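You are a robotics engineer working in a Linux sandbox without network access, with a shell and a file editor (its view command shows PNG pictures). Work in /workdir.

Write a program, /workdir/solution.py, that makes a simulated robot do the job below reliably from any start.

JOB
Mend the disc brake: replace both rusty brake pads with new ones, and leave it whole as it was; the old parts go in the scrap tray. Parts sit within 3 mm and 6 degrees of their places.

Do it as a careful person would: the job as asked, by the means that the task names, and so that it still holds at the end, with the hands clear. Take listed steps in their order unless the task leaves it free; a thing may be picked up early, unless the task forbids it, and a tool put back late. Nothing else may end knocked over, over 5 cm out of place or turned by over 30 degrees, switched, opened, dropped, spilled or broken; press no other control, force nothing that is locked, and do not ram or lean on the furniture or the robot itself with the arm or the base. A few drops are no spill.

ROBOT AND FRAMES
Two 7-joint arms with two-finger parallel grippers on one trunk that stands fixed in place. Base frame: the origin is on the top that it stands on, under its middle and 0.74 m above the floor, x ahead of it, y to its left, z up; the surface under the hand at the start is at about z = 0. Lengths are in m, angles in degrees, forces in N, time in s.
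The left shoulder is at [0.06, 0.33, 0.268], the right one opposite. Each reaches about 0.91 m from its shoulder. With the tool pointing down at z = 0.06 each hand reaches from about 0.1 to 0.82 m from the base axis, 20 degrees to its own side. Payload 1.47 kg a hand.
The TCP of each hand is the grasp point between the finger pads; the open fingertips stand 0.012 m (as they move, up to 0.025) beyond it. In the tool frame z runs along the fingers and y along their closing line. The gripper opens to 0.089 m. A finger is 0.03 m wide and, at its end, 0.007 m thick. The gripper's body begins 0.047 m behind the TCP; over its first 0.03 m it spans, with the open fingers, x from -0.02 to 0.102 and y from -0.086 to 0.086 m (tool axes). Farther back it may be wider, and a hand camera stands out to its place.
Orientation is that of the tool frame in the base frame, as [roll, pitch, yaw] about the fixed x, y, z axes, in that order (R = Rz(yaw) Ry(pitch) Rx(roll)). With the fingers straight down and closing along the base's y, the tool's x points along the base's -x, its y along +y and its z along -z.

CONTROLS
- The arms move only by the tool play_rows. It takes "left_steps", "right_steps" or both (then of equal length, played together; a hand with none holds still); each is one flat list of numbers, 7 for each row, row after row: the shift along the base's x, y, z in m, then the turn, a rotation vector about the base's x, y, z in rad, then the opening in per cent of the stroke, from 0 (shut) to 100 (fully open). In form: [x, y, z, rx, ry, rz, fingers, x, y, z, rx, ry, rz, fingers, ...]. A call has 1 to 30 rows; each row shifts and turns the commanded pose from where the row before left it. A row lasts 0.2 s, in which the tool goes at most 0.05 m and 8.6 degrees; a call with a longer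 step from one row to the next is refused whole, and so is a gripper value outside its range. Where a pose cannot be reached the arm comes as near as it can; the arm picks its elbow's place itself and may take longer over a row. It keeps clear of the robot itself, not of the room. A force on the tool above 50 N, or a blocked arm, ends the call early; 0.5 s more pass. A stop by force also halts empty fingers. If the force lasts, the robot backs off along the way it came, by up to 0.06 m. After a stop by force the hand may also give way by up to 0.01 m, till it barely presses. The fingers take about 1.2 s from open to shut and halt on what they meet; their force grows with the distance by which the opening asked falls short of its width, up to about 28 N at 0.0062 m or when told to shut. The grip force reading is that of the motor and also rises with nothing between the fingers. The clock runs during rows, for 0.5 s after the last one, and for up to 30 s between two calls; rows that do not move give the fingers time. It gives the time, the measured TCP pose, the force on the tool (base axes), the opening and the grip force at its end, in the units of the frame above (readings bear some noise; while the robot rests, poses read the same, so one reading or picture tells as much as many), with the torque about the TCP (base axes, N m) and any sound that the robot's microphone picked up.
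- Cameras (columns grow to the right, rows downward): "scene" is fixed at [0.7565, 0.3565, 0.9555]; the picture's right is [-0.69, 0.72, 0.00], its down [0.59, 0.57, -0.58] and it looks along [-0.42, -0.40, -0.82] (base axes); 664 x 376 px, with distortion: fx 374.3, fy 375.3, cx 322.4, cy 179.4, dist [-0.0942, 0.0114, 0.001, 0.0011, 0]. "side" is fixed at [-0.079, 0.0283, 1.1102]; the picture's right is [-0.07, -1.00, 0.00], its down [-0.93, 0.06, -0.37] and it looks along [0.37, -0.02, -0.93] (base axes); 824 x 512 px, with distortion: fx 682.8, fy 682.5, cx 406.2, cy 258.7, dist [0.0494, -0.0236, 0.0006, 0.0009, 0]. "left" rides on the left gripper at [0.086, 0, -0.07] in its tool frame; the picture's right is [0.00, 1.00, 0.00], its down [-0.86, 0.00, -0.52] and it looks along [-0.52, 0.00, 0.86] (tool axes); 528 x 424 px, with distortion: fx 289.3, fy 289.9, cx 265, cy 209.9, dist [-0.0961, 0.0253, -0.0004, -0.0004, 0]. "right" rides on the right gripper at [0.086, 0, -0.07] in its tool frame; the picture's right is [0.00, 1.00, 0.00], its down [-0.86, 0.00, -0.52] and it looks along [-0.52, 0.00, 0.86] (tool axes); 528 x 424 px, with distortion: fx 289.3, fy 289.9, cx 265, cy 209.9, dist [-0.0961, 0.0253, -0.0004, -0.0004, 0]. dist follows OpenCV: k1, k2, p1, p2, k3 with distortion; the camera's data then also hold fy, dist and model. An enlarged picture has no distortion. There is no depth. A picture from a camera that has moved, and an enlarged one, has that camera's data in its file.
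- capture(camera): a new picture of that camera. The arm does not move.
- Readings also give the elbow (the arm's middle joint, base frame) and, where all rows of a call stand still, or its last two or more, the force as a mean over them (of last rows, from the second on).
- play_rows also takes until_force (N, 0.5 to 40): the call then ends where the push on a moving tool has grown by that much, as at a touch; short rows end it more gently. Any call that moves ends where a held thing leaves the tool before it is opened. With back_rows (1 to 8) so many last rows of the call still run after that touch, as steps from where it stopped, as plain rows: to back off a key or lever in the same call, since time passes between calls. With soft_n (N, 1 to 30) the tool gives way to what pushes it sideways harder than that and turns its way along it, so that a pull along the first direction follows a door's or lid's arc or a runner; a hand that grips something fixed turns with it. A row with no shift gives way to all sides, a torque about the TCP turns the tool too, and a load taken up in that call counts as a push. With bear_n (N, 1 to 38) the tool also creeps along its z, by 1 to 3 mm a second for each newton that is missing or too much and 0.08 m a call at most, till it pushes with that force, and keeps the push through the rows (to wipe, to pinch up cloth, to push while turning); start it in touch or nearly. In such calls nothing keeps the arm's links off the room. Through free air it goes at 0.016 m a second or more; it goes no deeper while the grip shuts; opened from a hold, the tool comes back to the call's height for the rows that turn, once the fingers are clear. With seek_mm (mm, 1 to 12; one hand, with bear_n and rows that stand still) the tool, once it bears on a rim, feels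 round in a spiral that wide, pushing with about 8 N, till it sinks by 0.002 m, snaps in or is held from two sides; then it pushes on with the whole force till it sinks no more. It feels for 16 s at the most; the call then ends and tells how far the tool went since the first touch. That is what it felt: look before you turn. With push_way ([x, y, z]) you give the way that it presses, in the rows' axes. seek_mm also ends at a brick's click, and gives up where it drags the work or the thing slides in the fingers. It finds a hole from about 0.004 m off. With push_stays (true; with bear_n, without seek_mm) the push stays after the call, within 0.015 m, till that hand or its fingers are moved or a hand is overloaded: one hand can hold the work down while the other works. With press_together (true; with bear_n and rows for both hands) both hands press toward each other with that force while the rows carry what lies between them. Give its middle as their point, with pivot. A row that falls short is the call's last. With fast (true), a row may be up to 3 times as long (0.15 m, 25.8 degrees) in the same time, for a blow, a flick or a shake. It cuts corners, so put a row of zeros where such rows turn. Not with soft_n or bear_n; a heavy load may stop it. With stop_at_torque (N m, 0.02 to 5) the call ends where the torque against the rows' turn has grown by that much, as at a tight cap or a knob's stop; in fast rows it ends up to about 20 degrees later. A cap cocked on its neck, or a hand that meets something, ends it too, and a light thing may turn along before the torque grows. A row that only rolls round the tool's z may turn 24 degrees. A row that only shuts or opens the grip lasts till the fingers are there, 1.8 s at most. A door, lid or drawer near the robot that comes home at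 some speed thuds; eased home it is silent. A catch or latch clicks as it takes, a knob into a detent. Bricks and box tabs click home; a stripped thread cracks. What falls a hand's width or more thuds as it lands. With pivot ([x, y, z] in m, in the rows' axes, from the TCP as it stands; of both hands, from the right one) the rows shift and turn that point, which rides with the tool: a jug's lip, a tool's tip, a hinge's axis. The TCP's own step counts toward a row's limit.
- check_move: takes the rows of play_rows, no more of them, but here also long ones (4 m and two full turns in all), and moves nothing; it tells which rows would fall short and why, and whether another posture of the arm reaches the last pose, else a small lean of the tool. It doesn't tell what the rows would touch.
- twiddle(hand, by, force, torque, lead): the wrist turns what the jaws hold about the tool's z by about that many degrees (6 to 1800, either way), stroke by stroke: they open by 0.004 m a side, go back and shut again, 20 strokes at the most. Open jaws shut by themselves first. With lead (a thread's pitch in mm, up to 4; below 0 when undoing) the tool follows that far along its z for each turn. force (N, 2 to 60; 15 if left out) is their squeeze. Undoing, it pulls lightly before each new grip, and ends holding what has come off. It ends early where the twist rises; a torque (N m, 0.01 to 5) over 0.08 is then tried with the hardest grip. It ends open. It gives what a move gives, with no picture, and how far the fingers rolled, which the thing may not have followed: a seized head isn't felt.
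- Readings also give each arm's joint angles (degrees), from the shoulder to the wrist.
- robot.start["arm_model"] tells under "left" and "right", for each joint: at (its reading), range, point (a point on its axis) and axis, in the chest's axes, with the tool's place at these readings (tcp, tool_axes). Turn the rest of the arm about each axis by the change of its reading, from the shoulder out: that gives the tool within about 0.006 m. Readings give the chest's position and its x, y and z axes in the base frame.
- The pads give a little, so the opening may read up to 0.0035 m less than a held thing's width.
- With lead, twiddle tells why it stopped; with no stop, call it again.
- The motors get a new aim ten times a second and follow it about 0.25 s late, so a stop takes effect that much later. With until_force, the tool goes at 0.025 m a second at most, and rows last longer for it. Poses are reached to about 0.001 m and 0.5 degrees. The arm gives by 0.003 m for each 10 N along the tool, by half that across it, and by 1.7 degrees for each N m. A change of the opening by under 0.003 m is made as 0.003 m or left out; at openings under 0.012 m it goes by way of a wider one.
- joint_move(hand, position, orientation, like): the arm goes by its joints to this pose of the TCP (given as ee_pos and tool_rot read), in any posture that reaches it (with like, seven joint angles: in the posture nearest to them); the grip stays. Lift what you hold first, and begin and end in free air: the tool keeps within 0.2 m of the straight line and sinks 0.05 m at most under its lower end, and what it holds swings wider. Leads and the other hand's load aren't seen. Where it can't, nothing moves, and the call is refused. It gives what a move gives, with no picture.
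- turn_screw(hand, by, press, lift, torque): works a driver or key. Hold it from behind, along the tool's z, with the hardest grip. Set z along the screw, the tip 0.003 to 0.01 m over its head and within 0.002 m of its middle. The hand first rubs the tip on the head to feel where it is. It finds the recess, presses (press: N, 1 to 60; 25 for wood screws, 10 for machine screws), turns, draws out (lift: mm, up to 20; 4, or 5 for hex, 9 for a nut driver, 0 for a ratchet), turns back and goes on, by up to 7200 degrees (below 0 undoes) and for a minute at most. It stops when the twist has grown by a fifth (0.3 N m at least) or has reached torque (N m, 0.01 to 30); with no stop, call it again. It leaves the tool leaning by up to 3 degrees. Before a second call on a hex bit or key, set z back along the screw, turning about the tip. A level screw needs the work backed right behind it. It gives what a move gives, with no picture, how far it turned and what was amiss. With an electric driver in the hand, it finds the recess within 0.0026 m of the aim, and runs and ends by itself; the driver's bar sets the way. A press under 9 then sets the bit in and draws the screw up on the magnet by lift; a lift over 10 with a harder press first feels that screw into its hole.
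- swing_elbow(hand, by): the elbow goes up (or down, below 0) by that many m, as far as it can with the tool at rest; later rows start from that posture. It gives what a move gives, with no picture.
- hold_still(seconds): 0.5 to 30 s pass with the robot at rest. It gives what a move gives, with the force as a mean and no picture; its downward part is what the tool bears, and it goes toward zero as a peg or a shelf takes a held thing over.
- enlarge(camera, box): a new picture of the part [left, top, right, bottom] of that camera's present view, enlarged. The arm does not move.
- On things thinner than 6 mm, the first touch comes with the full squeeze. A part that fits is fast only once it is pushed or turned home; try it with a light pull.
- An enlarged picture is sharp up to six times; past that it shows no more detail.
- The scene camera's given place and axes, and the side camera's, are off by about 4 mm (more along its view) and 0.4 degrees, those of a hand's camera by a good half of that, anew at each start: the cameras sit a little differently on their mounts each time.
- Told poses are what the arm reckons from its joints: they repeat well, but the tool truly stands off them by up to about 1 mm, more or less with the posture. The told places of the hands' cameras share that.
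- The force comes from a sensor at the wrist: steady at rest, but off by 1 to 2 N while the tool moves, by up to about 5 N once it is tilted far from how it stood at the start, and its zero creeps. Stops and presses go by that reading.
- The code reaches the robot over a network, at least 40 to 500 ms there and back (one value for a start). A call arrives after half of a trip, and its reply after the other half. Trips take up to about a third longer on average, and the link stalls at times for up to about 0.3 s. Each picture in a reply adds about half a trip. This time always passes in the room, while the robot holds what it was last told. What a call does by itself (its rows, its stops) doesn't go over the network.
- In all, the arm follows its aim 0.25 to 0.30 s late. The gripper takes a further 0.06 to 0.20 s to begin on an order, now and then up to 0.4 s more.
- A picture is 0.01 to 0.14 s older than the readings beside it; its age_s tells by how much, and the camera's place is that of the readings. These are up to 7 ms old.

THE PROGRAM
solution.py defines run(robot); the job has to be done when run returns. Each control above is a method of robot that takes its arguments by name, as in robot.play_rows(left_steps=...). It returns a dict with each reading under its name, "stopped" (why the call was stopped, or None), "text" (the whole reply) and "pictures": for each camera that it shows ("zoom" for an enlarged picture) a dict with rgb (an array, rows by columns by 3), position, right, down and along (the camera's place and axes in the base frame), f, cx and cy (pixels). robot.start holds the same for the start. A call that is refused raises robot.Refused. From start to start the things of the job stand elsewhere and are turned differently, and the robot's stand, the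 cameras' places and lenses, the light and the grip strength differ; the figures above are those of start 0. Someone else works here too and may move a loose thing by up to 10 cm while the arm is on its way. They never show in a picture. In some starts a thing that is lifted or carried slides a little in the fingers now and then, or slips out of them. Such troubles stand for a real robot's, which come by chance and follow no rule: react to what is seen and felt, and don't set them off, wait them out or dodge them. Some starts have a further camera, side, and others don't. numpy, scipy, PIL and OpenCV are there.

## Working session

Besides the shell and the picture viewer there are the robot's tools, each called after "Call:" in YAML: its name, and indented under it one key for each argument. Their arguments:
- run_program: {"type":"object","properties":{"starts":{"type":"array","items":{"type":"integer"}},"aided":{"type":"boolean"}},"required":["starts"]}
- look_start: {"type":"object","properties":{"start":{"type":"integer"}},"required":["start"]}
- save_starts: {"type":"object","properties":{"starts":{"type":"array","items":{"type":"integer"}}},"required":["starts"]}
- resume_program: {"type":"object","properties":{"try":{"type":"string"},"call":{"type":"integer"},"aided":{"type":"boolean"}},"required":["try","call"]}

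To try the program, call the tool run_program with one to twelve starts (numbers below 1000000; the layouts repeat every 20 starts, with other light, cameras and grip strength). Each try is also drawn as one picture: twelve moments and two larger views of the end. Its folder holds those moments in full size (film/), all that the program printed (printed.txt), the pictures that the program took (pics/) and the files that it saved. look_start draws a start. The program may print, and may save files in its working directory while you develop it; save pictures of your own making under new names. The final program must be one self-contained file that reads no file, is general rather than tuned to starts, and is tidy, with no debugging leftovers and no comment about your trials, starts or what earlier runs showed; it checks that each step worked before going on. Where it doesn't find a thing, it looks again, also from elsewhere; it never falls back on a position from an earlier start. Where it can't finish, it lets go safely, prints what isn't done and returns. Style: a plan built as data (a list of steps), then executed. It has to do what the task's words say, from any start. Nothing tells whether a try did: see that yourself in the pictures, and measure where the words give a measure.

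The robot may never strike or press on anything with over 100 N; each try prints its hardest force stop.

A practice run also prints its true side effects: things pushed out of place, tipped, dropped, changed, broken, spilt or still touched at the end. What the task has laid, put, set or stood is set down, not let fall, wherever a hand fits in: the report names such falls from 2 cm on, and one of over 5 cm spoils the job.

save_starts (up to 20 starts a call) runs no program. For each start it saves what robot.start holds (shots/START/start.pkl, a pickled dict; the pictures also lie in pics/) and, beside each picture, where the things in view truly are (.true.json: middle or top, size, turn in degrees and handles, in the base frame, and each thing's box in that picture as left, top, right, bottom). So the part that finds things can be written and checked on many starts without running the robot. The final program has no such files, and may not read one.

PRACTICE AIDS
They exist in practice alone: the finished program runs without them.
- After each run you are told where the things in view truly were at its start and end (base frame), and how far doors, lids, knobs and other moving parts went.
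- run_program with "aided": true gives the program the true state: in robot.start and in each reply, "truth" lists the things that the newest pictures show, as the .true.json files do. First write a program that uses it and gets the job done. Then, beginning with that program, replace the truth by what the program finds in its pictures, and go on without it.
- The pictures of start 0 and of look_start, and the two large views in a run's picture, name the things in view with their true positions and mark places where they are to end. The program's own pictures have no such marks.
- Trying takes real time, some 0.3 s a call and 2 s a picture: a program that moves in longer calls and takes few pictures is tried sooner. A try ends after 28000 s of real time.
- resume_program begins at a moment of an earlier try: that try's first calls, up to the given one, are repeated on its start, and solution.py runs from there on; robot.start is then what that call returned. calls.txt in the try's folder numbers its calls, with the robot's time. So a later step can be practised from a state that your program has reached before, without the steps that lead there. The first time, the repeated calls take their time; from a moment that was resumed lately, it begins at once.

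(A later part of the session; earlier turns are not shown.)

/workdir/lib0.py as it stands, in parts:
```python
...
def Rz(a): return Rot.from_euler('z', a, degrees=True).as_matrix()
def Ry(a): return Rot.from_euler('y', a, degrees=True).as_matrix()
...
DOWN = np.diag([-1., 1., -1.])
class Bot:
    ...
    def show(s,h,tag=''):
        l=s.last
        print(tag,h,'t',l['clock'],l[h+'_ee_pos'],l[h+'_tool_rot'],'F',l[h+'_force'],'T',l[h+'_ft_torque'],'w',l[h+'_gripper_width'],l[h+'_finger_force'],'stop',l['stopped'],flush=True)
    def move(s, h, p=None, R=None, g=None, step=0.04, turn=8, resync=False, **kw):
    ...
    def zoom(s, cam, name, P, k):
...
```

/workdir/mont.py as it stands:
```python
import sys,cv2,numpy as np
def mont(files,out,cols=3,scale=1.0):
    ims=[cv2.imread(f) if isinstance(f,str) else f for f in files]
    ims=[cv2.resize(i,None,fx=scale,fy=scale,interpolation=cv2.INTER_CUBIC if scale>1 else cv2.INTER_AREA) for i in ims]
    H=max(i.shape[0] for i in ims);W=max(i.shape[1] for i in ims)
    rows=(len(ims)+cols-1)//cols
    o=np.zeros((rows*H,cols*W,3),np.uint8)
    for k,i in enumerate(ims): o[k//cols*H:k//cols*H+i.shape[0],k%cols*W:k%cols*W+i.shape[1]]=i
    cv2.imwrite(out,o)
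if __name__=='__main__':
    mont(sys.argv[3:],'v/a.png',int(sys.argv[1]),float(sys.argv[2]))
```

View /workdir/v/a.png

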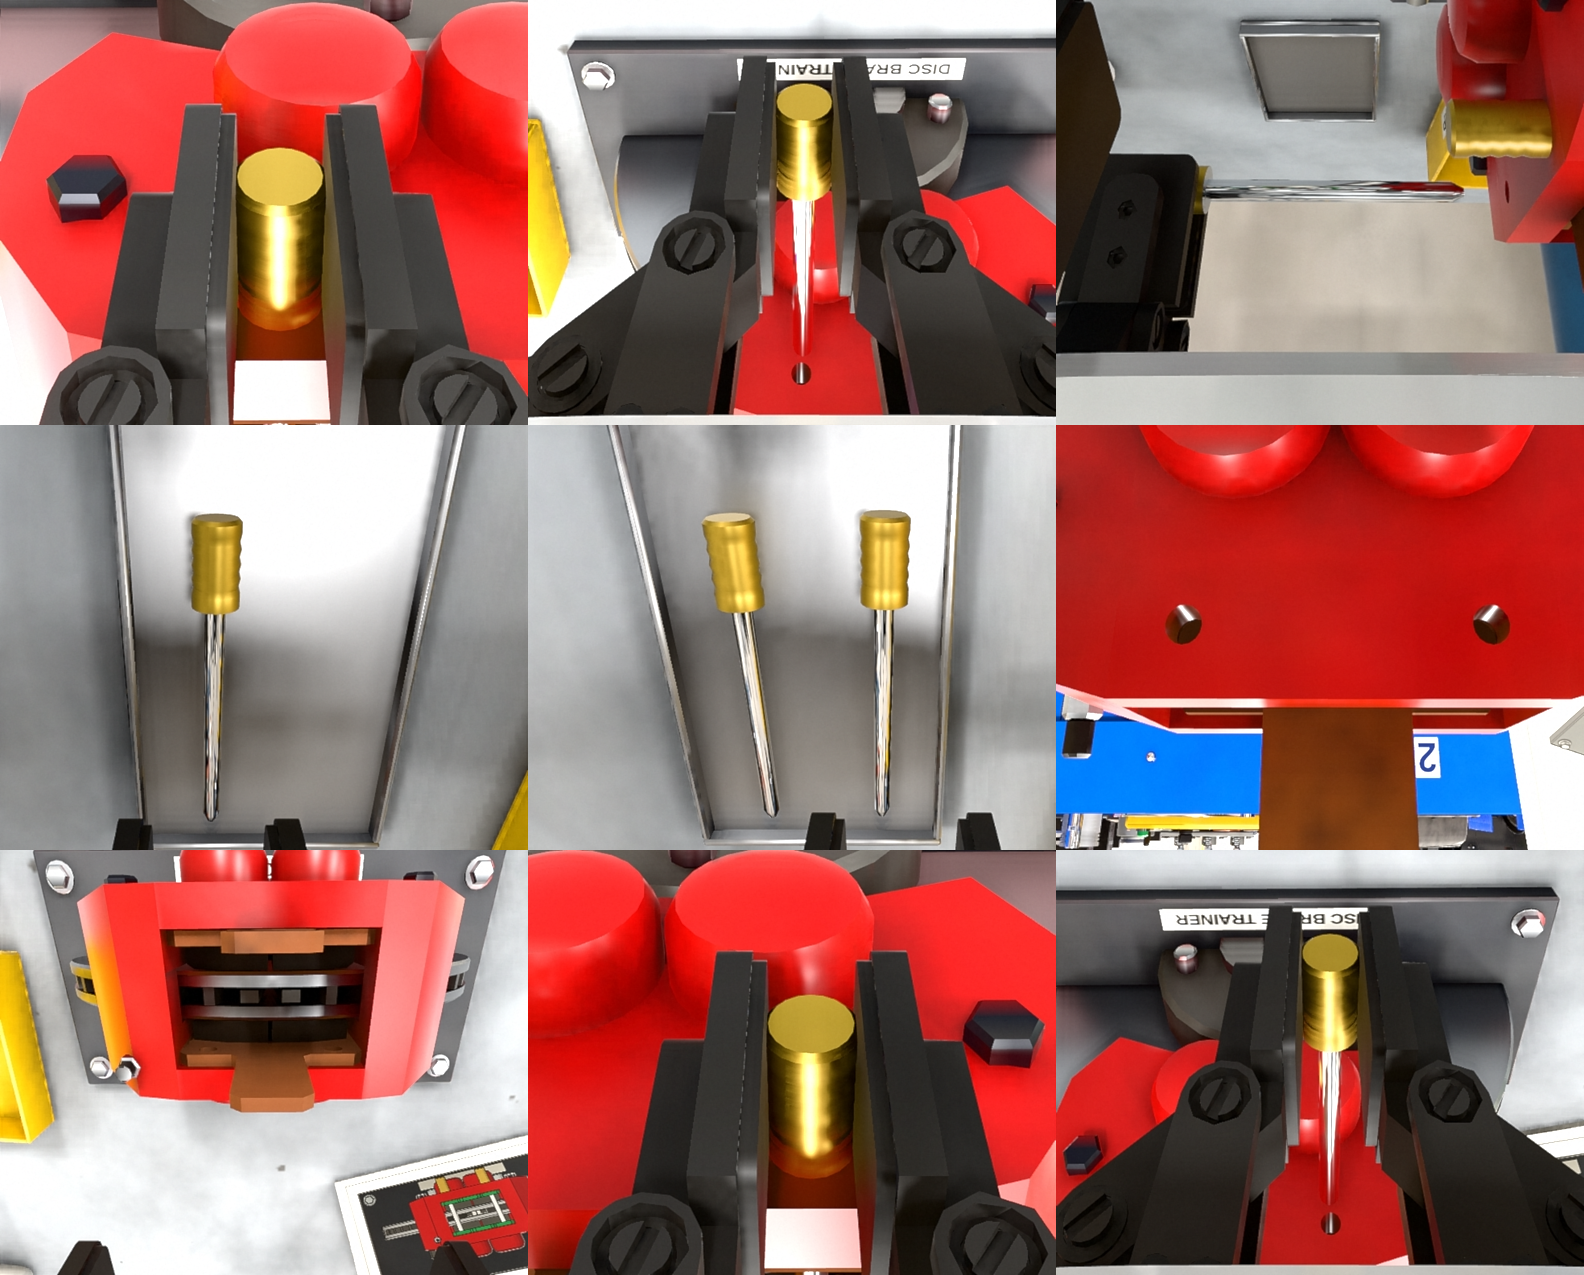

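```bash
cd /workdir; cat lib0.py > solution.py; cat >> solution.py <<'E'

def tr(b,name):
    for t in b.last.get('truth') or []:
        if name in t['name']: print('    ',{k:v for k,v in t.items() if k!='size'})
def run(robot):
    b = Bot(robot)
    B = np.array([0.39, -0.075, 0.0])
    h='right'
    for i,sx in enumerate((-1,1)):
        R=Ry(-35)@DOWN; z=R[:,2]
        T=B+[sx*0.0225,0,0.197]
        G=T-z*0.014
        b.move(h,G-z*0.03+[0,0,0.05],R,g=50)
        b.move(h,G-z*0.02+[0,0,0.02]);b.move(h,G,step=0.02); b.show(h,'at')
        b.move(h,g=0); b.show(h,'grip')
        b.move(h,G+[0,0,0.01],step=0.003); b.show(h,'lift')
        b.move(h,G+[0,0,0.04],step=0.006); b.show(h,'lift')
        b.move(h,G+[0,0,0.09],step=0.01); b.show(h,'lift')
        b.last=robot.hold_still(seconds=1); b.show(h,'hold')
        b.zoom(h,f'own{i}',T+[0,0,0.05],1.5)
        if i==0:
            P=G+[-0.03,0.0,0.12]
            b.move(h,P,Rz(-90)@R)
            b.move('left',B+[-0.05,0.17,0.29],Rz(-90)@Ry(-25)@DOWN); b.show('left')
            b.zoom('left','face0',P+[0,0,-0.06],2.2); b.move(h); tr(b,'rusty'); b.show(h)
            b.move(h,P,Rz(-30)@R)
            b.zoom('left','face1',P+[0,0,-0.06],2.2)
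            b.move(h,P,R)
            b.zoom('left','face2',P+[0,0,-0.06],2.2)
            b.move('left',[0.30,0.2,0.30],Rz(-90)@DOWN)
        Y=Rz(-95); C=np.array([0.436,-0.372,0.004+0.015*i]); d=Y[:,0]
        foot=C-d*0.07
        def pose(tilt,a):
            Tt=foot+0.101*(d*np.sin(np.radians(tilt))+np.array([0,0,np.cos(np.radians(tilt))]))+[0,0,0.008]
            Rr=Y@Ry(a)@DOWN
            return Tt-Rr[:,2]*0.014,Rr
        p,Rr=pose(60,25)
        b.move(h,[p[0],p[1],0.30],Y@R)
        b.move(h,p+[0,0,0.05],Rr); b.show(h,'over')
        b.zoom(h,f'over{i}',C,1.3); b.move(h);tr(b,'rusty')
        b.move(h,p,step=0.01); b.show(h,'touch')
        for t in (68,75,82):
            p,Rr=pose(t,25); b.move(h,p,Rr,step=0.005); b.show(h,'arc')
        b.move(h,g=45); b.show(h,'open')
        b.move(h,p+[0,0,0.1]); b.zoom(h,f'tray{i}',C,1.3); b.move(h); tr(b,'rusty'); tr(b,'tray')
        b.move(h,p+[0,0,0.25],DOWN)
    b.move(h,B+[0.06,0,0.26],DOWN,g=100)
    b.zoom(h,'top',B+[0,0,0.15],2)
    b.move(h,B+[0.0,0,0.26],DOWN,g=100)
    b.zoom(h,'top2',B+[0,0,0.15],2.5)
E
```

```text
(no output)
```

Call:
resume_program:
  try: "003_start0"
  call: 53
  aided: true

```text
start 0: the program ran to its end; ended at 150 s after 57 calls; force stops 0; side effects: none; picture: runs/004_start0/film.png
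truly, at the start (base frame, m): new brake pad middle [0.278, 0.202, 0.067], turned -108.0 degrees; new brake pad middle [0.341, 0.181, 0.067], turned 72.0 degrees; retaining pin middle [0.378, -0.047, 0.15], turned -90.0 degrees; retaining pin middle [0.378, -0.103, 0.15], turned -90.0 degrees; rusty brake pad middle [0.372, -0.075, 0.153], turned -90.0 degrees; rusty brake pad middle [0.408, -0.075, 0.153], turned 90.0 degrees; scrap tray inside top [0.436, -0.372, 0.004], turned -95.0 degrees; pin dish middle [0.27, -0.34, 0.006], turned -90.0 degrees; scrap tray middle [0.436, -0.372, 0.023], turned -95.0 degrees; leaflet middle [0.61, 0.217, 0.133], turned -74.0 degrees
truly, at the end (base frame, m): new brake pad middle [0.278, 0.202, 0.067], turned -108.0 degrees; new brake pad middle [0.341, 0.181, 0.067], turned 72.0 degrees; retaining pin middle [0.294, -0.351, 0.01], turned 172.0 degrees; retaining pin middle [0.253, -0.351, 0.01], turned -180.0 degrees; rusty brake pad middle [0.437, -0.354, 0.011], turned 175.0 degrees; rusty brake pad middle [0.436, -0.361, 0.026], turned -5.0 degrees; scrap tray inside top [0.436, -0.372, 0.004], turned -95.0 degrees; pad holder middle [0.303, 0.193, 0.014], turned -108.0 degrees; leaflet middle [0.61, 0.217, 0.133], turned -74.0 degrees; pin dish middle [0.27, -0.34, 0.006], turned -90.0 degrees; scrap tray middle [0.436, -0.372, 0.023], turned -95.0 degrees
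90.0, 'tilt': 0, 'foot_top_z': [0.096, 0.21]}
     {'name': 'scrap tray inside', 'top': [0.436, -0.372, 0.004], 'yaw': -95.0}
     {'name': 'scrap tray', 'centre': [0.436, -0.372, 0.023], 'yaw': -95.0, 'tilt': 0, 'foot_top_z': [0.0, 0.045]}
at right t 118.6 [0.4035, -0.0748, 0.2076] [-179.9, 35.3, -179.9] F [1.6, -0.1, -1.2] T [0.02, 0.08, -0.01] w 0.0445 0.0 stop None
grip right t 120.0 [0.4035, -0.0748, 0.2076] [-179.8, 35.3, -179.8] F [1.5, 0.5, -1.0] T [0.0, 0.09, 0.01] w 0.0279 28.1 stop None
lift right t 121.4 [0.4037, -0.0747, 0.2178] [-179.9, 35.3, -179.9] F [1.6, -0.2, -4.1] T [0.03, 0.08, 0.02] w 0.0279 27.5 stop None
lift right t 123.0 [0.4031, -0.0749, 0.2476] [-179.9, 35.2, -179.9] F [1.6, 0.1, -3.9] T [0.01, 0.1, -0.01] w 0.0279 28.3 stop None
lift right t 124.6 [0.4029, -0.0744, 0.2972] [-179.8, 35.2, -179.9] F [1.3, -0.2, -4.0] T [0.02, 0.06, 0.02] w 0.0279 28.3 stop None
hold right t 126.2 [0.4032, -0.0745, 0.2972] [-179.9, 35.2, -179.9] F [1.7, -0.1, -4.2] T [0.01, 0.09, 0.01] w 0.0279 28.0 stop None
over right t 131.6 [0.4336, -0.3944, 0.1389] [-180.0, -24.7, 85.2] F [0.9, 0.6, -1.9] T [-0.24, 0.11, 0.04] w 0.0279 27.0 stop None
     {'name': 'rusty brake pad', 'centre': [0.437, -0.355, 0.012], 'yaw': 175.0, 'tilt': 90, 'foot_top_z': [0.004, 0.019]}
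     {'name': 'rusty brake pad', 'centre': [0.437, -0.359, 0.094], 'yaw': -5.0, 'tilt': 33, 'foot_top_z': [0.043, 0.146]}
touch right t 134.2 [0.4332, -0.395, 0.0898] [179.9, -25.2, 85.1] F [1.2, -0.5, 1.2] T [-0.01, 0.17, 0.03] w 0.0279 27.4 stop None
arc right t 135.4 [0.4328, -0.4016, 0.0771] [179.8, -25.3, 85.2] F [0.6, -0.4, 1.1] T [-0.01, 0.03, -0.01] w 0.0279 28.5 stop None
arc right t 136.6 [0.4327, -0.4054, 0.0653] [179.9, -25.3, 85.2] F [0.8, -0.5, 1.2] T [0.04, 0.16, 0.07] w 0.0279 27.6 stop None
arc right t 137.8 [0.432, -0.4076, 0.0536] [179.8, -25.4, 85.1] F [0.8, 0.0, 1.3] T [0.08, 0.01, -0.05] w 0.0279 28.0 stop None
open right t 139.0 [0.4322, -0.4075, 0.0526] [-179.8, -25.0, 84.9] F [0.6, 0.5, 0.3] T [-0.07, 0.09, 0.03] w 0.0395 0.1 stop None
     {'name': 'rusty brake pad', 'centre': [0.437, -0.354, 0.011], 'yaw': 175.0, 'tilt': 90, 'foot_top_z': [0.004, 0.019]}
     {'name': 'rusty brake pad', 'centre': [0.436, -0.361, 0.026], 'yaw': -5.0, 'tilt': 90, 'foot_top_z': [0.019, 0.034]}
     {'name': 'scrap tray inside', 'top': [0.436, -0.372, 0.004], 'yaw': -95.0}
     {'name': 'scrap tray', 'centre': [0.436, -0.372, 0.023], 'yaw': -95.0, 'tilt': 0, 'foot_top_z': [0.0, 0.045]}
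```

```bash
cd /workdir; D=runs/004_start0; cut -c1-190 $D/printed.txt | head -19; python3 mont.py 3 1.0 $D/own0.png $D/face0.png $D/face1.png $D/face2.png $D/over0.png $D/tray0.png $D/tray1.png $D/top.png $D/top2.png
```

```text
at right t 75.8 [0.3593, -0.0752, 0.2078] [179.9, 35.0, 179.9] F [2.1, -0.1, -1.2] T [0.02, 0.14, 0.0] w 0.0445 0.1 stop None
grip right t 77.3 [0.3592, -0.0752, 0.208] [179.8, 35.0, 179.9] F [1.9, -0.1, -1.0] T [0.05, 0.1, 0.04] w 0.0279 28.0 stop None
lift right t 78.7 [0.3593, -0.0743, 0.2189] [179.8, 34.9, 179.9] F [1.5, -0.1, -4.2] T [0.02, 0.08, 0.0] w 0.0279 28.0 stop None
lift right t 80.3 [0.3587, -0.0748, 0.248] [179.8, 34.9, 179.9] F [1.7, 0.0, -4.1] T [0.01, 0.11, 0.0] w 0.0279 28.4 stop None
lift right t 81.9 [0.3591, -0.0751, 0.298] [179.8, 34.9, 179.9] F [1.7, -0.5, -3.6] T [0.05, 0.17, 0.03] w 0.0279 28.1 stop None
hold right t 83.5 [0.3591, -0.0751, 0.2982] [179.8, 34.9, 179.9] F [1.7, -0.2, -4.0] T [0.02, 0.12, 0.01] w 0.0279 27.7 stop None
 left t 88.1 [0.3397, 0.0949, 0.2897] [-179.9, 24.9, 90.0] F [-0.1, 0.0, 0.2] T [0.0, -0.01, 0.01] w 0.0887 0.1 stop None
     {'name': 'rusty brake pad', 'centre': [0.329, -0.087, 0.273], 'yaw': -180.0, 'tilt': 0, 'foot_top_z': [0.216, 0.33]}
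     {'name': 'rusty brake pad', 'centre': [0.408, -0.075, 0.153], 'yaw': 90.0, 'tilt': 0, 'foot_top_z': [0.096, 0.21]}
 right t 89.0 [0.3293, -0.074, 0.3284] [-179.9, 35.1, 90.1] F [0.0, -1.0, -4.6] T [-0.02, -0.01, 0.0] w 0.0279 28.0 stop None
over right t 99.8 [0.4332, -0.3949, 0.1239] [179.9, -24.3, 85.0] F [0.4, 0.6, -2.1] T [-0.29, 0.04, 0.0] w 0.0279 27.9 stop None
     {'name': 'rusty brake pad', 'centre': [0.437, -0.349, 0.083], 'yaw': 175.0, 'tilt': 61, 'foot_top_z': [0.049, 0.118]}
     {'name': 'rusty brake pad', 'centre': [0.408, -0.075, 0.153], 'yaw': 90.0, 'tilt': 0, 'foot_top_z': [0.096, 0.21]}
touch right t 102.3 [0.434, -0.3954, 0.0755] [179.9, -25.4, 85.2] F [-0.3, -0.8, 2.3] T [0.1, 0.09, 0.12] w 0.0279 28.1 stop None
arc right t 103.6 [0.4327, -0.4013, 0.063] [179.8, -25.4, 85.0] F [0.6, -0.5, 2.0] T [0.11, 0.04, 0.01] w 0.0279 28.0 stop None
arc right t 104.8 [0.4326, -0.4056, 0.0509] [179.9, -25.4, 85.0] F [0.5, -0.5, 2.0] T [0.14, 0.05, 0.04] w 0.0279 28.3 stop None
arc right t 106.0 [0.4325, -0.4077, 0.0394] [179.9, -25.5, 85.0] F [0.7, -1.3, 2.2] T [0.17, 0.07, 0.02] w 0.0279 27.8 stop None
open right t 107.4 [0.4321, -0.4076, 0.0393] [179.7, -25.6, 85.1] F [0.7, 0.5, -0.1] T [-0.07, 0.09, 0.03] w 0.0395 0.0 stop None
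     {'name': 'rusty brake pad', 'centre': [0.437, -0.355, 0.012], 'yaw': 175.0, 'tilt': 90, 'foot_top_z': [0.004, 0.019]}
```

View /workdir/v/a.png

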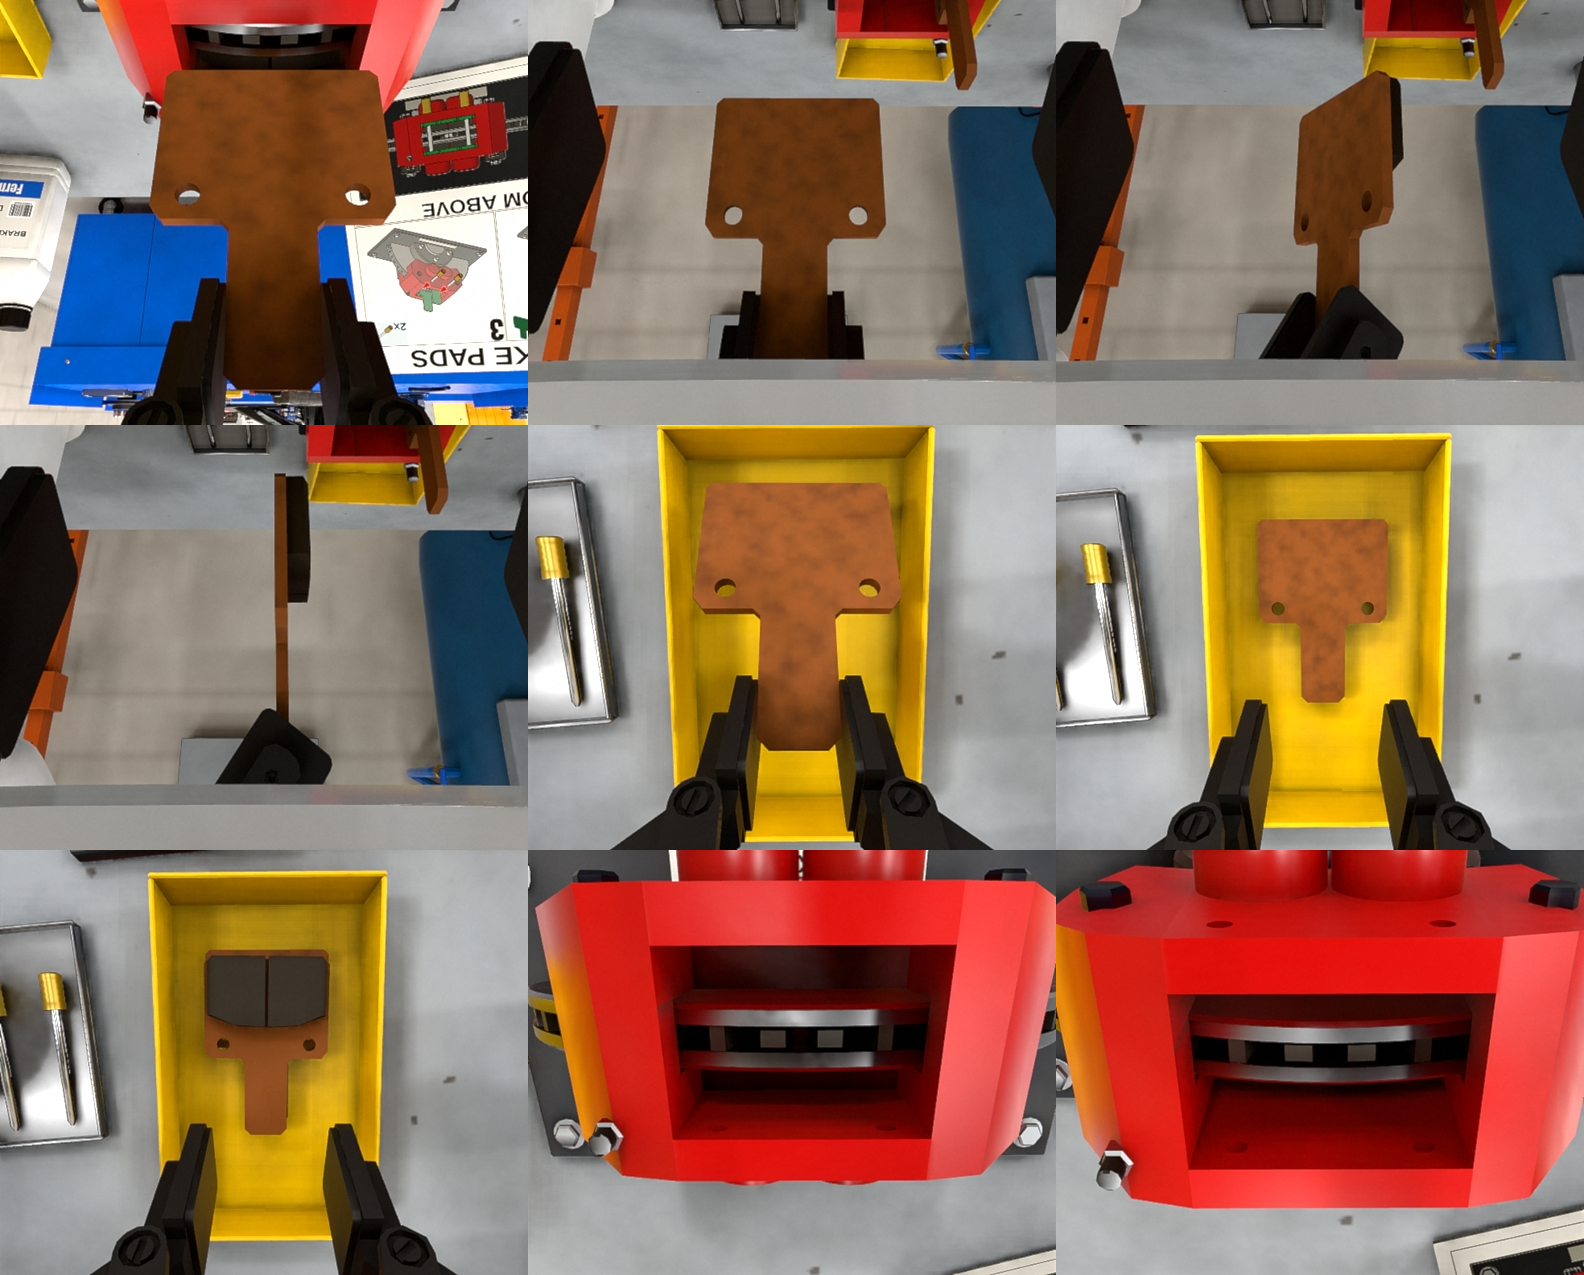

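```bash
cd /workdir; tail -3 runs/004_start0/calls.txt; cat lib0.py > solution.py; cat >> solution.py <<'E'

def tr(b,name):
    for t in b.last.get('truth') or []:
        if name in t['name']: print('    ',{k:v for k,v in t.items() if k!='size'})
def chk(b,h,wps,g=50):
    p0,R0=b.pose(h); rows=[]
    for p,R in wps:
        p=np.array(p,float)
        rows+=list(p-p0)+list(Rot.from_matrix(R@R0.T).as_rotvec())+[g]; p0,R0=p,R
    r=b.r.check_move(**{h+'_steps':[float(x) for x in rows]})
    return r
def run(robot):
    b = Bot(robot)
    b.move('left',[0.33,0.2,0.36],DOWN)
    b.move('right',[0.33,-0.25,0.36],DOWN)
    first=True
    for s,(x,y,yaw) in {6:(0.174,0.239,15),17:(0.177,0.226,-17),8:(0.222,0.266,-23),18:(0.191,0.18,37),5:(0.201,0.245,10),1:(0.194,0.218,36),15:(0.262,0.361,-31),12:(0.205,0.109,23),10:(0.432,0.221,-3),4:(0.414,0.38,37)}.items():
        for fl,a in ((0,0),(0,-15),(180,0),(180,-15),(180,-30)):
            R=Rz(yaw+fl)@Ry(a)@DOWN
            r=chk(b,'left',[([0.33,0.2,0.36],Rz((yaw+fl)/2)@DOWN),([0.33,0.2,0.36],R),([x,y,0.25],R),([x,y,0.125],R)])
            if first: print({k:v for k,v in r.items() if k!='truth'}); first=False
            print(s,fl,a,r['text'][:330].replace('\n',' | '))
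    for bx,by in((0.29,-0.075),(0.34,0.075),(0.39,0.075),(0.39,-0.075),(0.29,0.075)):
        for a in (0,-3,-35):
            R=Ry(a)@DOWN
            if a>-10: w=[([bx-0.06,by+0.028,0.25],R),([bx-0.06,by+0.028,0.168],R),([bx-0.155,by+0.028,0.168],R)]
            else: w=[([bx-0.03,by,0.3],R),([bx-0.03,by,0.208],R)]
            print('R',bx,by,a,chk(b,'right',w)['text'][:330].replace('\n',' | '))
        for a in (0,-15,-30):
            R=Ry(a)@DOWN
            print('L',bx,by,a,chk(b,'left',[([bx-0.03,by,0.3],R),([bx-0.03,by,0.208],R)])['text'][:330].replace('\n',' | '))
E
```

```text
108 148.4 s enlarge
109 149.5 s play_rows
110 149.6 s enlarge
```

Call:
run_program:
  starts: [0]
  aided: true

```text
start 0: the program ran to its end; ended at 10 s after 82 calls; force stops 0; side effects: none; picture: runs/005_start0/film.png
truly, at the start (base frame, m): new brake pad middle [0.278, 0.202, 0.067], turned -108.0 degrees; new brake pad middle [0.341, 0.181, 0.067], turned 72.0 degrees; retaining pin middle [0.378, -0.047, 0.15], turned -90.0 degrees; retaining pin middle [0.378, -0.103, 0.15], turned -90.0 degrees; rusty brake pad middle [0.372, -0.075, 0.153], turned -90.0 degrees; rusty brake pad middle [0.408, -0.075, 0.153], turned 90.0 degrees; scrap tray inside top [0.436, -0.372, 0.004], turned -95.0 degrees; pin dish middle [0.27, -0.34, 0.006], turned -90.0 degrees; scrap tray middle [0.436, -0.372, 0.023], turned -95.0 degrees; leaflet middle [0.61, 0.217, 0.133], turned -74.0 degrees
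truly, at the end (base frame, m): new brake pad middle [0.278, 0.202, 0.067], turned -108.0 degrees; new brake pad middle [0.341, 0.181, 0.067], turned 72.0 degrees; retaining pin middle [0.378, -0.047, 0.15], turned -90.0 degrees; retaining pin middle [0.378, -0.103, 0.15], turned -90.0 degrees; rusty brake pad middle [0.372, -0.075, 0.153], turned -90.0 degrees; rusty brake pad middle [0.408, -0.075, 0.153], turned 90.0 degrees; scrap tray inside top [0.436, -0.372, 0.004], turned -95.0 degrees; pad holder middle [0.303, 0.193, 0.014], turned -108.0 degrees; pin dish middle [0.27, -0.34, 0.006], turned -90.0 degrees; scrap tray middle [0.436, -0.372, 0.023], turned -95.0 degrees; leaflet middle [0.61, 0.217, 0.133], turned -74.0 degrees
ach
5 0 -15 every row is in reach
5 180 0 every row is in reach
5 180 -15 every row is in reach
5 180 -30 every row is in reach
1 0 0 every row is in reach
1 0 -15 every row is in reach
1 180 0 every row is in reach
1 180 -15 every row is in reach
1 180 -30 every row is in reach
15 0 0 every row is in reach
15 0 -15 left hand would fall short: row 4 (row 4: joint 2, 7 at its end (1 is at the shoulder); short by 0.022 m and 0.0 degrees; another posture of the arm reaches the last pose)
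15 180 0 every row is in reach
15 180 -15 every row is in reach
15 180 -30 every row is in reach
12 0 0 every row is in reach
12 0 -15 every row is in reach
12 180 0 every row is in reach
12 180 -15 every row is in reach
12 180 -30 every row is in reach
10 0 0 every row is in reach
10 0 -15 every row is in reach
10 180 0 every row is in reach
10 180 -15 every row is in reach
10 180 -30 every row is in reach
4 0 0 every row is in reach
4 0 -15 every row is in reach
4 180 0 every row is in reach
4 180 -15 every row is in reach
4 180 -30 every row is in reach
R 0.29 -0.075 0 every row is in reach
R 0.29 -0.075 -3 every row is in reach
R 0.29 -0.075 -35 every row is in reach
L 0.29 -0.075 0 every row is in reach
L 0.29 -0.075 -15 every row is in reach
L 0.29 -0.075 -30 every row is in reach
R 0.34 0.075 0 every row is in reach
R 0.34 0.075 -3 every row is in reach
R 0.34 0.075 -35 every row is in reach
L 0.34 0.075 0 every row is in reach
L 0.34 0.075 -15 every row is in reach
L 0.34 0.075 -30 every row is in reach
R 0.39 0.075 0 right hand would fall short: row 1, 2, 3 (row 1: the arm would meet the other arm; short by 0.026 m and 0.0 degrees; another posture of the arm reaches the last pose)
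R 0.39 0.075 -3 right hand would fall short: row 1, 2, 3 (row 1: the arm would meet the other arm; short by 0.027 m and 0.0 degrees; another posture of the arm reaches the last pose)
R 0.39 0.075 -35 every row is in reach
L 0.39 0.075 0 every row is in reach
L 0.39 0.075 -15 every row is in reach
L 0.39 0.075 -30 every row is in reach
R 0.39 -0.075 0 every row is in reach
R 0.39 -0.075 -3 every row is in reach
R 0.39 -0.075 -35 every row is in reach
L 0.39 -0.075 0 every row is in reach
L 0.39 -0.075 -15 every row is in reach
L 0.39 -0.075 -30 every row is in reach
R 0.29 0.075 0 every row is in reach
R 0.29 0.075 -3 every row is in reach
R 0.29 0.075 -35 every row is in reach
L 0.29 0.075 0 every row is in reach
L 0.29 0.075 -15 every row is in reach
L 0.29 0.075 -30 every row is in reach
```

```bash
cd /workdir; head -26 runs/005_start0/printed.txt | grep -v "every row is in reach$" | cut -c1-700
cat lib0.py > solution.py; cat >> solution.py <<'E'

def tr(b,name):
    for t in b.last.get('truth') or []:
        if name in t['name']: print('    ',{k:v for k,v in t.items() if k!='size'})
def run(robot):
    b = Bot(robot)
    B = np.array([0.39, -0.075, 0.0])
    b.move('right',[0.3,-0.3,0.33],DOWN)
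    h='left'
    b.move(h,[0.33,0.2,0.33],DOWN,g=100)
    n=Rz(-18)[:,0]
    A=-20
    for i,(c,sx,dx) in enumerate((([0.341,0.181,0],1,1),([0.278,0.202,0],-1,-1))):
        # camera on the far side at the rack; the pad turns half round on its way
        T=np.array(c)+n*0.005*sx+[0,0,0.124-0.015]
        R=Rz(162)@Ry(A)@DOWN; z=R[:,2]; G=T-z*0.012
        b.move(h,G+[0,0,0.1],Rz(81)@DOWN)
        b.move(h,G+[0,0,0.1],R)
        b.move(h,G+[0,0,0.06],R)
        b.zoom(h,f'rack{i}',T-[0,0,0.04],1.5)
        b.move(h,g=48)
        b.move(h,G,step=0.02); b.show(h,'at')
        b.move(h,g=0); b.show(h,'grip')
        b.move(h,G+[0,0,0.04],step=0.006); b.show(h,'lift')
        b.move(h,G+[0,0,0.19]); b.show(h,'lift')
        R=Ry(A)@DOWN; z=R[:,2]
        T=B+[-sx*0.0230,0,0.21-0.015]; G=T-z*0.012
        b.move(h,[0.33,0.1,0.31],Rz(81)@Ry(A)@DOWN)
        b.move(h,G+[0,0,0.1],R)
        b.move(h,G+[0,0,0.075],R)
        b.zoom(h,f'hover{i}',T+[0,0,0.0],1.5); b.move(h); tr(b,'new')
        for dz in (0.06,0.05,0.04,0.03,0.02,0.01,0.005):
            b.move(h,G+[0,0,dz],step=0.005); b.show(h,f'in {dz}')
        b.move(h,G+[0,0,-0.005],step=0.002,until_force=8); b.show(h,'seat')
        b.move(h,g=48); b.show(h,'open')
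        b.move(h,G+[0,0,0.08]); b.zoom(h,f'done{i}',T-[0,0,0.03],1.8);b.move(h); tr(b,'new')
        b.move(h,[0.33,0.1,0.31],g=100)
    b.move(h,[0.33,0.2,0.33],DOWN)
E
```

```text
{'stopped': None, 'text': 'every row is in reach', 'every row is in reach': '', 'pictures': {}}
6 0 -15 left hand would fall short: row 4 (row 4: the arm would meet the robot's body; short by 0.108 m and 0.0 degrees; another posture of the arm reaches the last pose)
17 0 0 left hand would fall short: row 4 (row 4: the arm would meet the robot's body; short by 0.01 m and 0.0 degrees; another posture of the arm reaches the last pose)
17 0 -15 left hand would fall short: row 3, 4 (row 3: the arm would meet the robot's body; short by 0.009 m and 0.0 degrees; no clear posture reaches the last pose from here; it does with the tool turned by [13.0, 7.0, 3.0] degrees about the base axes)
8 0 0 left hand would fall short: row 4 (row 4: the arm would meet the robot's body; short by 0.092 m and 0.0 degrees; another posture of the arm reaches the last pose)
8 0 -15 left hand would fall short: row 3, 4 (row 3: the arm would meet the robot's body; short by 0.011 m and 0.0 degrees; no clear posture reaches the last pose from here; it does with the tool turned by [-11.0, 28.0, -6.0] degrees about the base axes)
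```

Call:
resume_program:
  try: "004_start0"
  call: 109
  aided: true

```text
start 0: the program ran to its end; ended at 230 s after 57 calls; force stops 0; side effects: none; picture: runs/006_start0/film.png
truly, at the start (base frame, m): new brake pad middle [0.278, 0.202, 0.067], turned -108.0 degrees; new brake pad middle [0.341, 0.181, 0.067], turned 72.0 degrees; retaining pin middle [0.378, -0.047, 0.15], turned -90.0 degrees; retaining pin middle [0.378, -0.103, 0.15], turned -90.0 degrees; rusty brake pad middle [0.372, -0.075, 0.153], turned -90.0 degrees; rusty brake pad middle [0.408, -0.075, 0.153], turned 90.0 degrees; scrap tray inside top [0.436, -0.372, 0.004], turned -95.0 degrees; pin dish middle [0.27, -0.34, 0.006], turned -90.0 degrees; scrap tray middle [0.436, -0.372, 0.023], turned -95.0 degrees; leaflet middle [0.61, 0.217, 0.133], turned -74.0 degrees
truly, at the end (base frame, m): new brake pad middle [0.408, -0.075, 0.153], turned 90.0 degrees; new brake pad middle [0.372, -0.075, 0.153], turned -90.0 degrees; retaining pin middle [0.294, -0.351, 0.01], turned 172.0 degrees; retaining pin middle [0.253, -0.351, 0.01], turned -180.0 degrees; rusty brake pad middle [0.437, -0.352, 0.012], turned 175.0 degrees; rusty brake pad middle [0.436, -0.363, 0.026], turned -5.0 degrees; scrap tray inside top [0.436, -0.372, 0.004], turned -95.0 degrees; pad holder middle [0.303, 0.193, 0.014], turned -108.0 degrees; pin dish middle [0.27, -0.34, 0.006], turned -90.0 degrees; scrap tray middle [0.436, -0.372, 0.023], turned -95.0 degrees; leaflet middle [0.61, 0.217, 0.133], turned -74.0 degrees
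p_z': [0.01, 0.124]}
     {'name': 'new brake pad', 'centre': [0.372, -0.075, 0.153], 'yaw': -90.0, 'tilt': 0, 'foot_top_z': [0.096, 0.21]}
at left t 200.9 [0.277, 0.2031, 0.1195] [-179.9, 20.2, -18.0] F [0.0, 0.2, -0.1] T [-0.02, 0.01, 0.02] w 0.0428 0.0 stop None
grip left t 202.3 [0.2771, 0.2028, 0.1199] [-179.9, 20.1, -18.0] F [-0.1, -1.2, 0.8] T [-0.02, 0.02, 0.01] w 0.0279 28.6 stop None
lift left t 204.3 [0.2766, 0.2027, 0.1594] [-179.9, 20.1, -18.0] F [0.2, -0.2, -2.7] T [0.02, 0.04, 0.0] w 0.0279 27.4 stop None
lift left t 205.8 [0.2763, 0.2025, 0.3098] [-179.9, 20.2, -18.0] F [0.0, -0.1, -2.7] T [0.0, 0.01, 0.0] w 0.0279 28.0 stop None
     {'name': 'new brake pad', 'centre': [0.407, -0.074, 0.229], 'yaw': 90.0, 'tilt': 1, 'foot_top_z': [0.171, 0.286]}
     {'name': 'new brake pad', 'centre': [0.372, -0.075, 0.153], 'yaw': -90.0, 'tilt': 0, 'foot_top_z': [0.096, 0.21]}
in 0.06 left t 214.8 [0.4086, -0.0749, 0.2662] [-179.8, 20.1, -179.9] F [0.1, -1.0, -2.7] T [-0.16, 0.05, 0.01] w 0.0279 27.6 stop None
in 0.05 left t 215.9 [0.409, -0.0751, 0.2557] [-179.8, 20.2, -179.8] F [0.3, -0.7, -2.7] T [-0.13, -0.02, -0.02] w 0.0279 28.3 stop None
in 0.04 left t 217.1 [0.4089, -0.0752, 0.2467] [-179.9, 20.1, -179.9] F [0.1, -0.5, -2.3] T [-0.12, 0.02, -0.01] w 0.0279 27.9 stop None
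in 0.03 left t 218.3 [0.4089, -0.075, 0.236] [-179.9, 20.1, -179.9] F [0.3, -0.7, -3.1] T [-0.11, -0.02, -0.01] w 0.0279 27.8 stop None
in 0.02 left t 219.5 [0.4092, -0.075, 0.2256] [180.0, 20.1, -179.9] F [-0.1, -0.3, -2.5] T [-0.11, 0.01, 0.0] w 0.0279 27.7 stop None
in 0.01 left t 220.5 [0.4092, -0.0751, 0.2162] [-179.9, 20.1, -179.8] F [0.1, 0.0, -2.4] T [-0.04, 0.01, 0.0] w 0.0279 27.9 stop None
in 0.005 left t 221.5 [0.4091, -0.075, 0.2113] [-179.9, 20.1, -179.9] F [0.0, -0.4, -2.6] T [-0.09, 0.03, 0.01] w 0.0279 28.2 stop None
seat left t 223.6 [0.4086, -0.0747, 0.2057] [-179.9, 20.0, -179.9] F [0.2, -0.3, -1.6] T [-0.12, 0.08, -0.01] w 0.0279 28.1 stop stopped in row 6 (left hand): the force on the tool changed by as much as was asked; the commanded pose now lies on the row's line, as far along as the tool got
open left t 224.8 [0.4086, -0.0747, 0.2056] [-179.9, 20.0, -179.9] F [0.1, 0.2, 0.0] T [-0.03, 0.01, -0.01] w 0.0424 0.0 stop None
     {'name': 'new brake pad', 'centre': [0.408, -0.075, 0.153], 'yaw': 90.0, 'tilt': 0, 'foot_top_z': [0.096, 0.21]}
     {'name': 'new brake pad', 'centre': [0.372, -0.075, 0.153], 'yaw': -90.0, 'tilt': 0, 'foot_top_z': [0.096, 0.21]}
```

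```bash
cd /workdir; D=runs/006_start0; tail -2 $D/calls.txt; python3 mont.py 3 1.0 $D/rack0.png $D/hover0.png $D/done0.png $D/rack1.png $D/hover1.png $D/done1.png
```

```text
165 228.6 s play_rows
166 229.8 s play_rows
```

View /workdir/v/a.png

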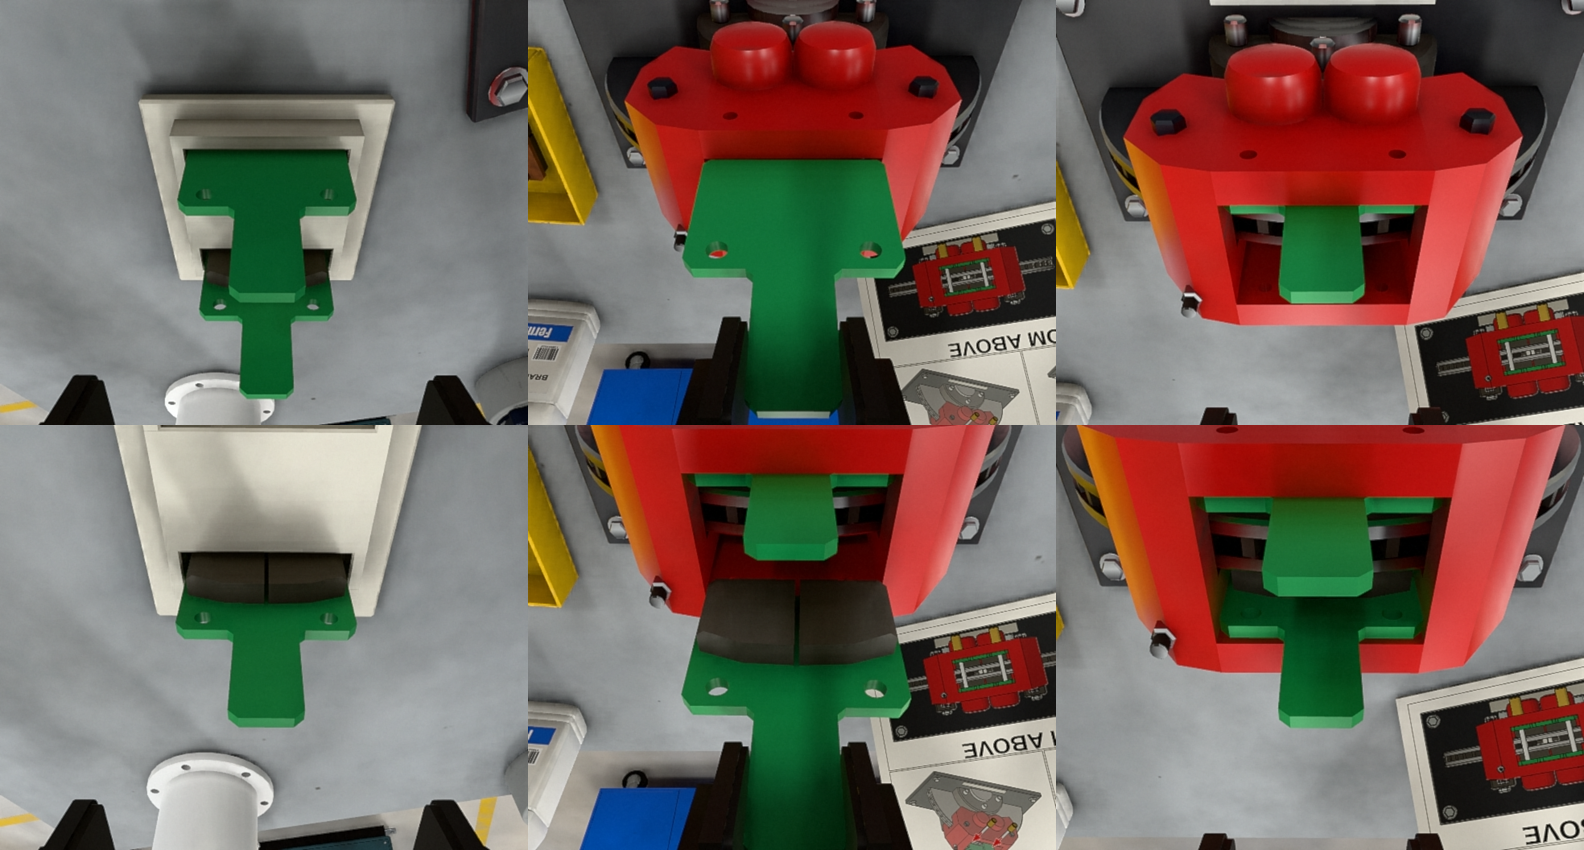

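```bash
cd /workdir; cat lib0.py > solution.py; cat >> solution.py <<'E'

def tr(b,name):
    for t in b.last.get('truth') or []:
        if name in t['name']: print('    ',{k:v for k,v in t.items() if k!='size'})
def run(robot):
    b = Bot(robot)
    B = np.array([0.39, -0.075, 0.0])
    h='right'
    b.move('left',[0.30,0.25,0.33],DOWN)
    for i,(c,yaw,sy) in enumerate((([0.253,-0.351,0.009],-90,-1),([0.294,-0.351,0.009],-98,1))):
        Q=Rz(yaw)@Ry(3); R=Q@DOWN
        G=np.array(c)+Q@[-0.046,0,0.018]
        b.move(h,G+[0,0,0.2],R,g=30)
        b.move(h,G+[0,0,0.04]); b.move(h,G,step=0.01); b.show(h,'at')
        b.move(h,g=0); b.show(h,'grip')
        b.move(h,G+[0,0,0.2])
        G=B+[-0.058,sy*0.028,0.168]
        b.move(h,G+[-0.10,0,0.04],DOWN)
        b.move(h,G+[-0.088,0,0.0],step=0.01); b.show(h,'hover')
        b.zoom(h,f'hov{i}',G+[-0.03,0,-0.018],2.3); b.move(h); tr(b,'pin')
        offs=((0.003,0),(0.002,0),(-0.002,0),(0,0.003),(0,0.002),(0,-0.002),(0.001,0.001)) if i==0 else ()
        for dy,dz in offs:
            b.move(h,G+[-0.088,dy,dz],DOWN,step=0.01)
            b.move(h,G+[-0.025,dy,dz],step=0.004,until_force=8); b.show(h,f'try {dy} {dz}')
            b.move(h,G+[-0.088,dy,dz],DOWN,step=0.01)
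        b.move(h,G+[-0.088,0,0],DOWN,step=0.01)
        b.move(h,G+[-0.03,0,0],step=0.004,until_force=8); b.show(h,'in')
        for x in(-0.024,-0.020,-0.016,-0.012,-0.008,-0.004,-0.002,0,0.002,0.004):
            b.move(h,G+[x,0,0],DOWN,step=0.002); b.show(h,f'in {x}')
        b.move(h,G,DOWN);b.move(h,g=30); b.show(h,'open')
        b.move(h,G+[-0.02,0,0]); b.move(h,G+[-0.03,0,0.05]); b.zoom(h,f'done{i}',G,2); b.move(h); tr(b,'pin')
        b.move(h,G+[-0.05,0,0.1])
E
```

```text
(no output)
```

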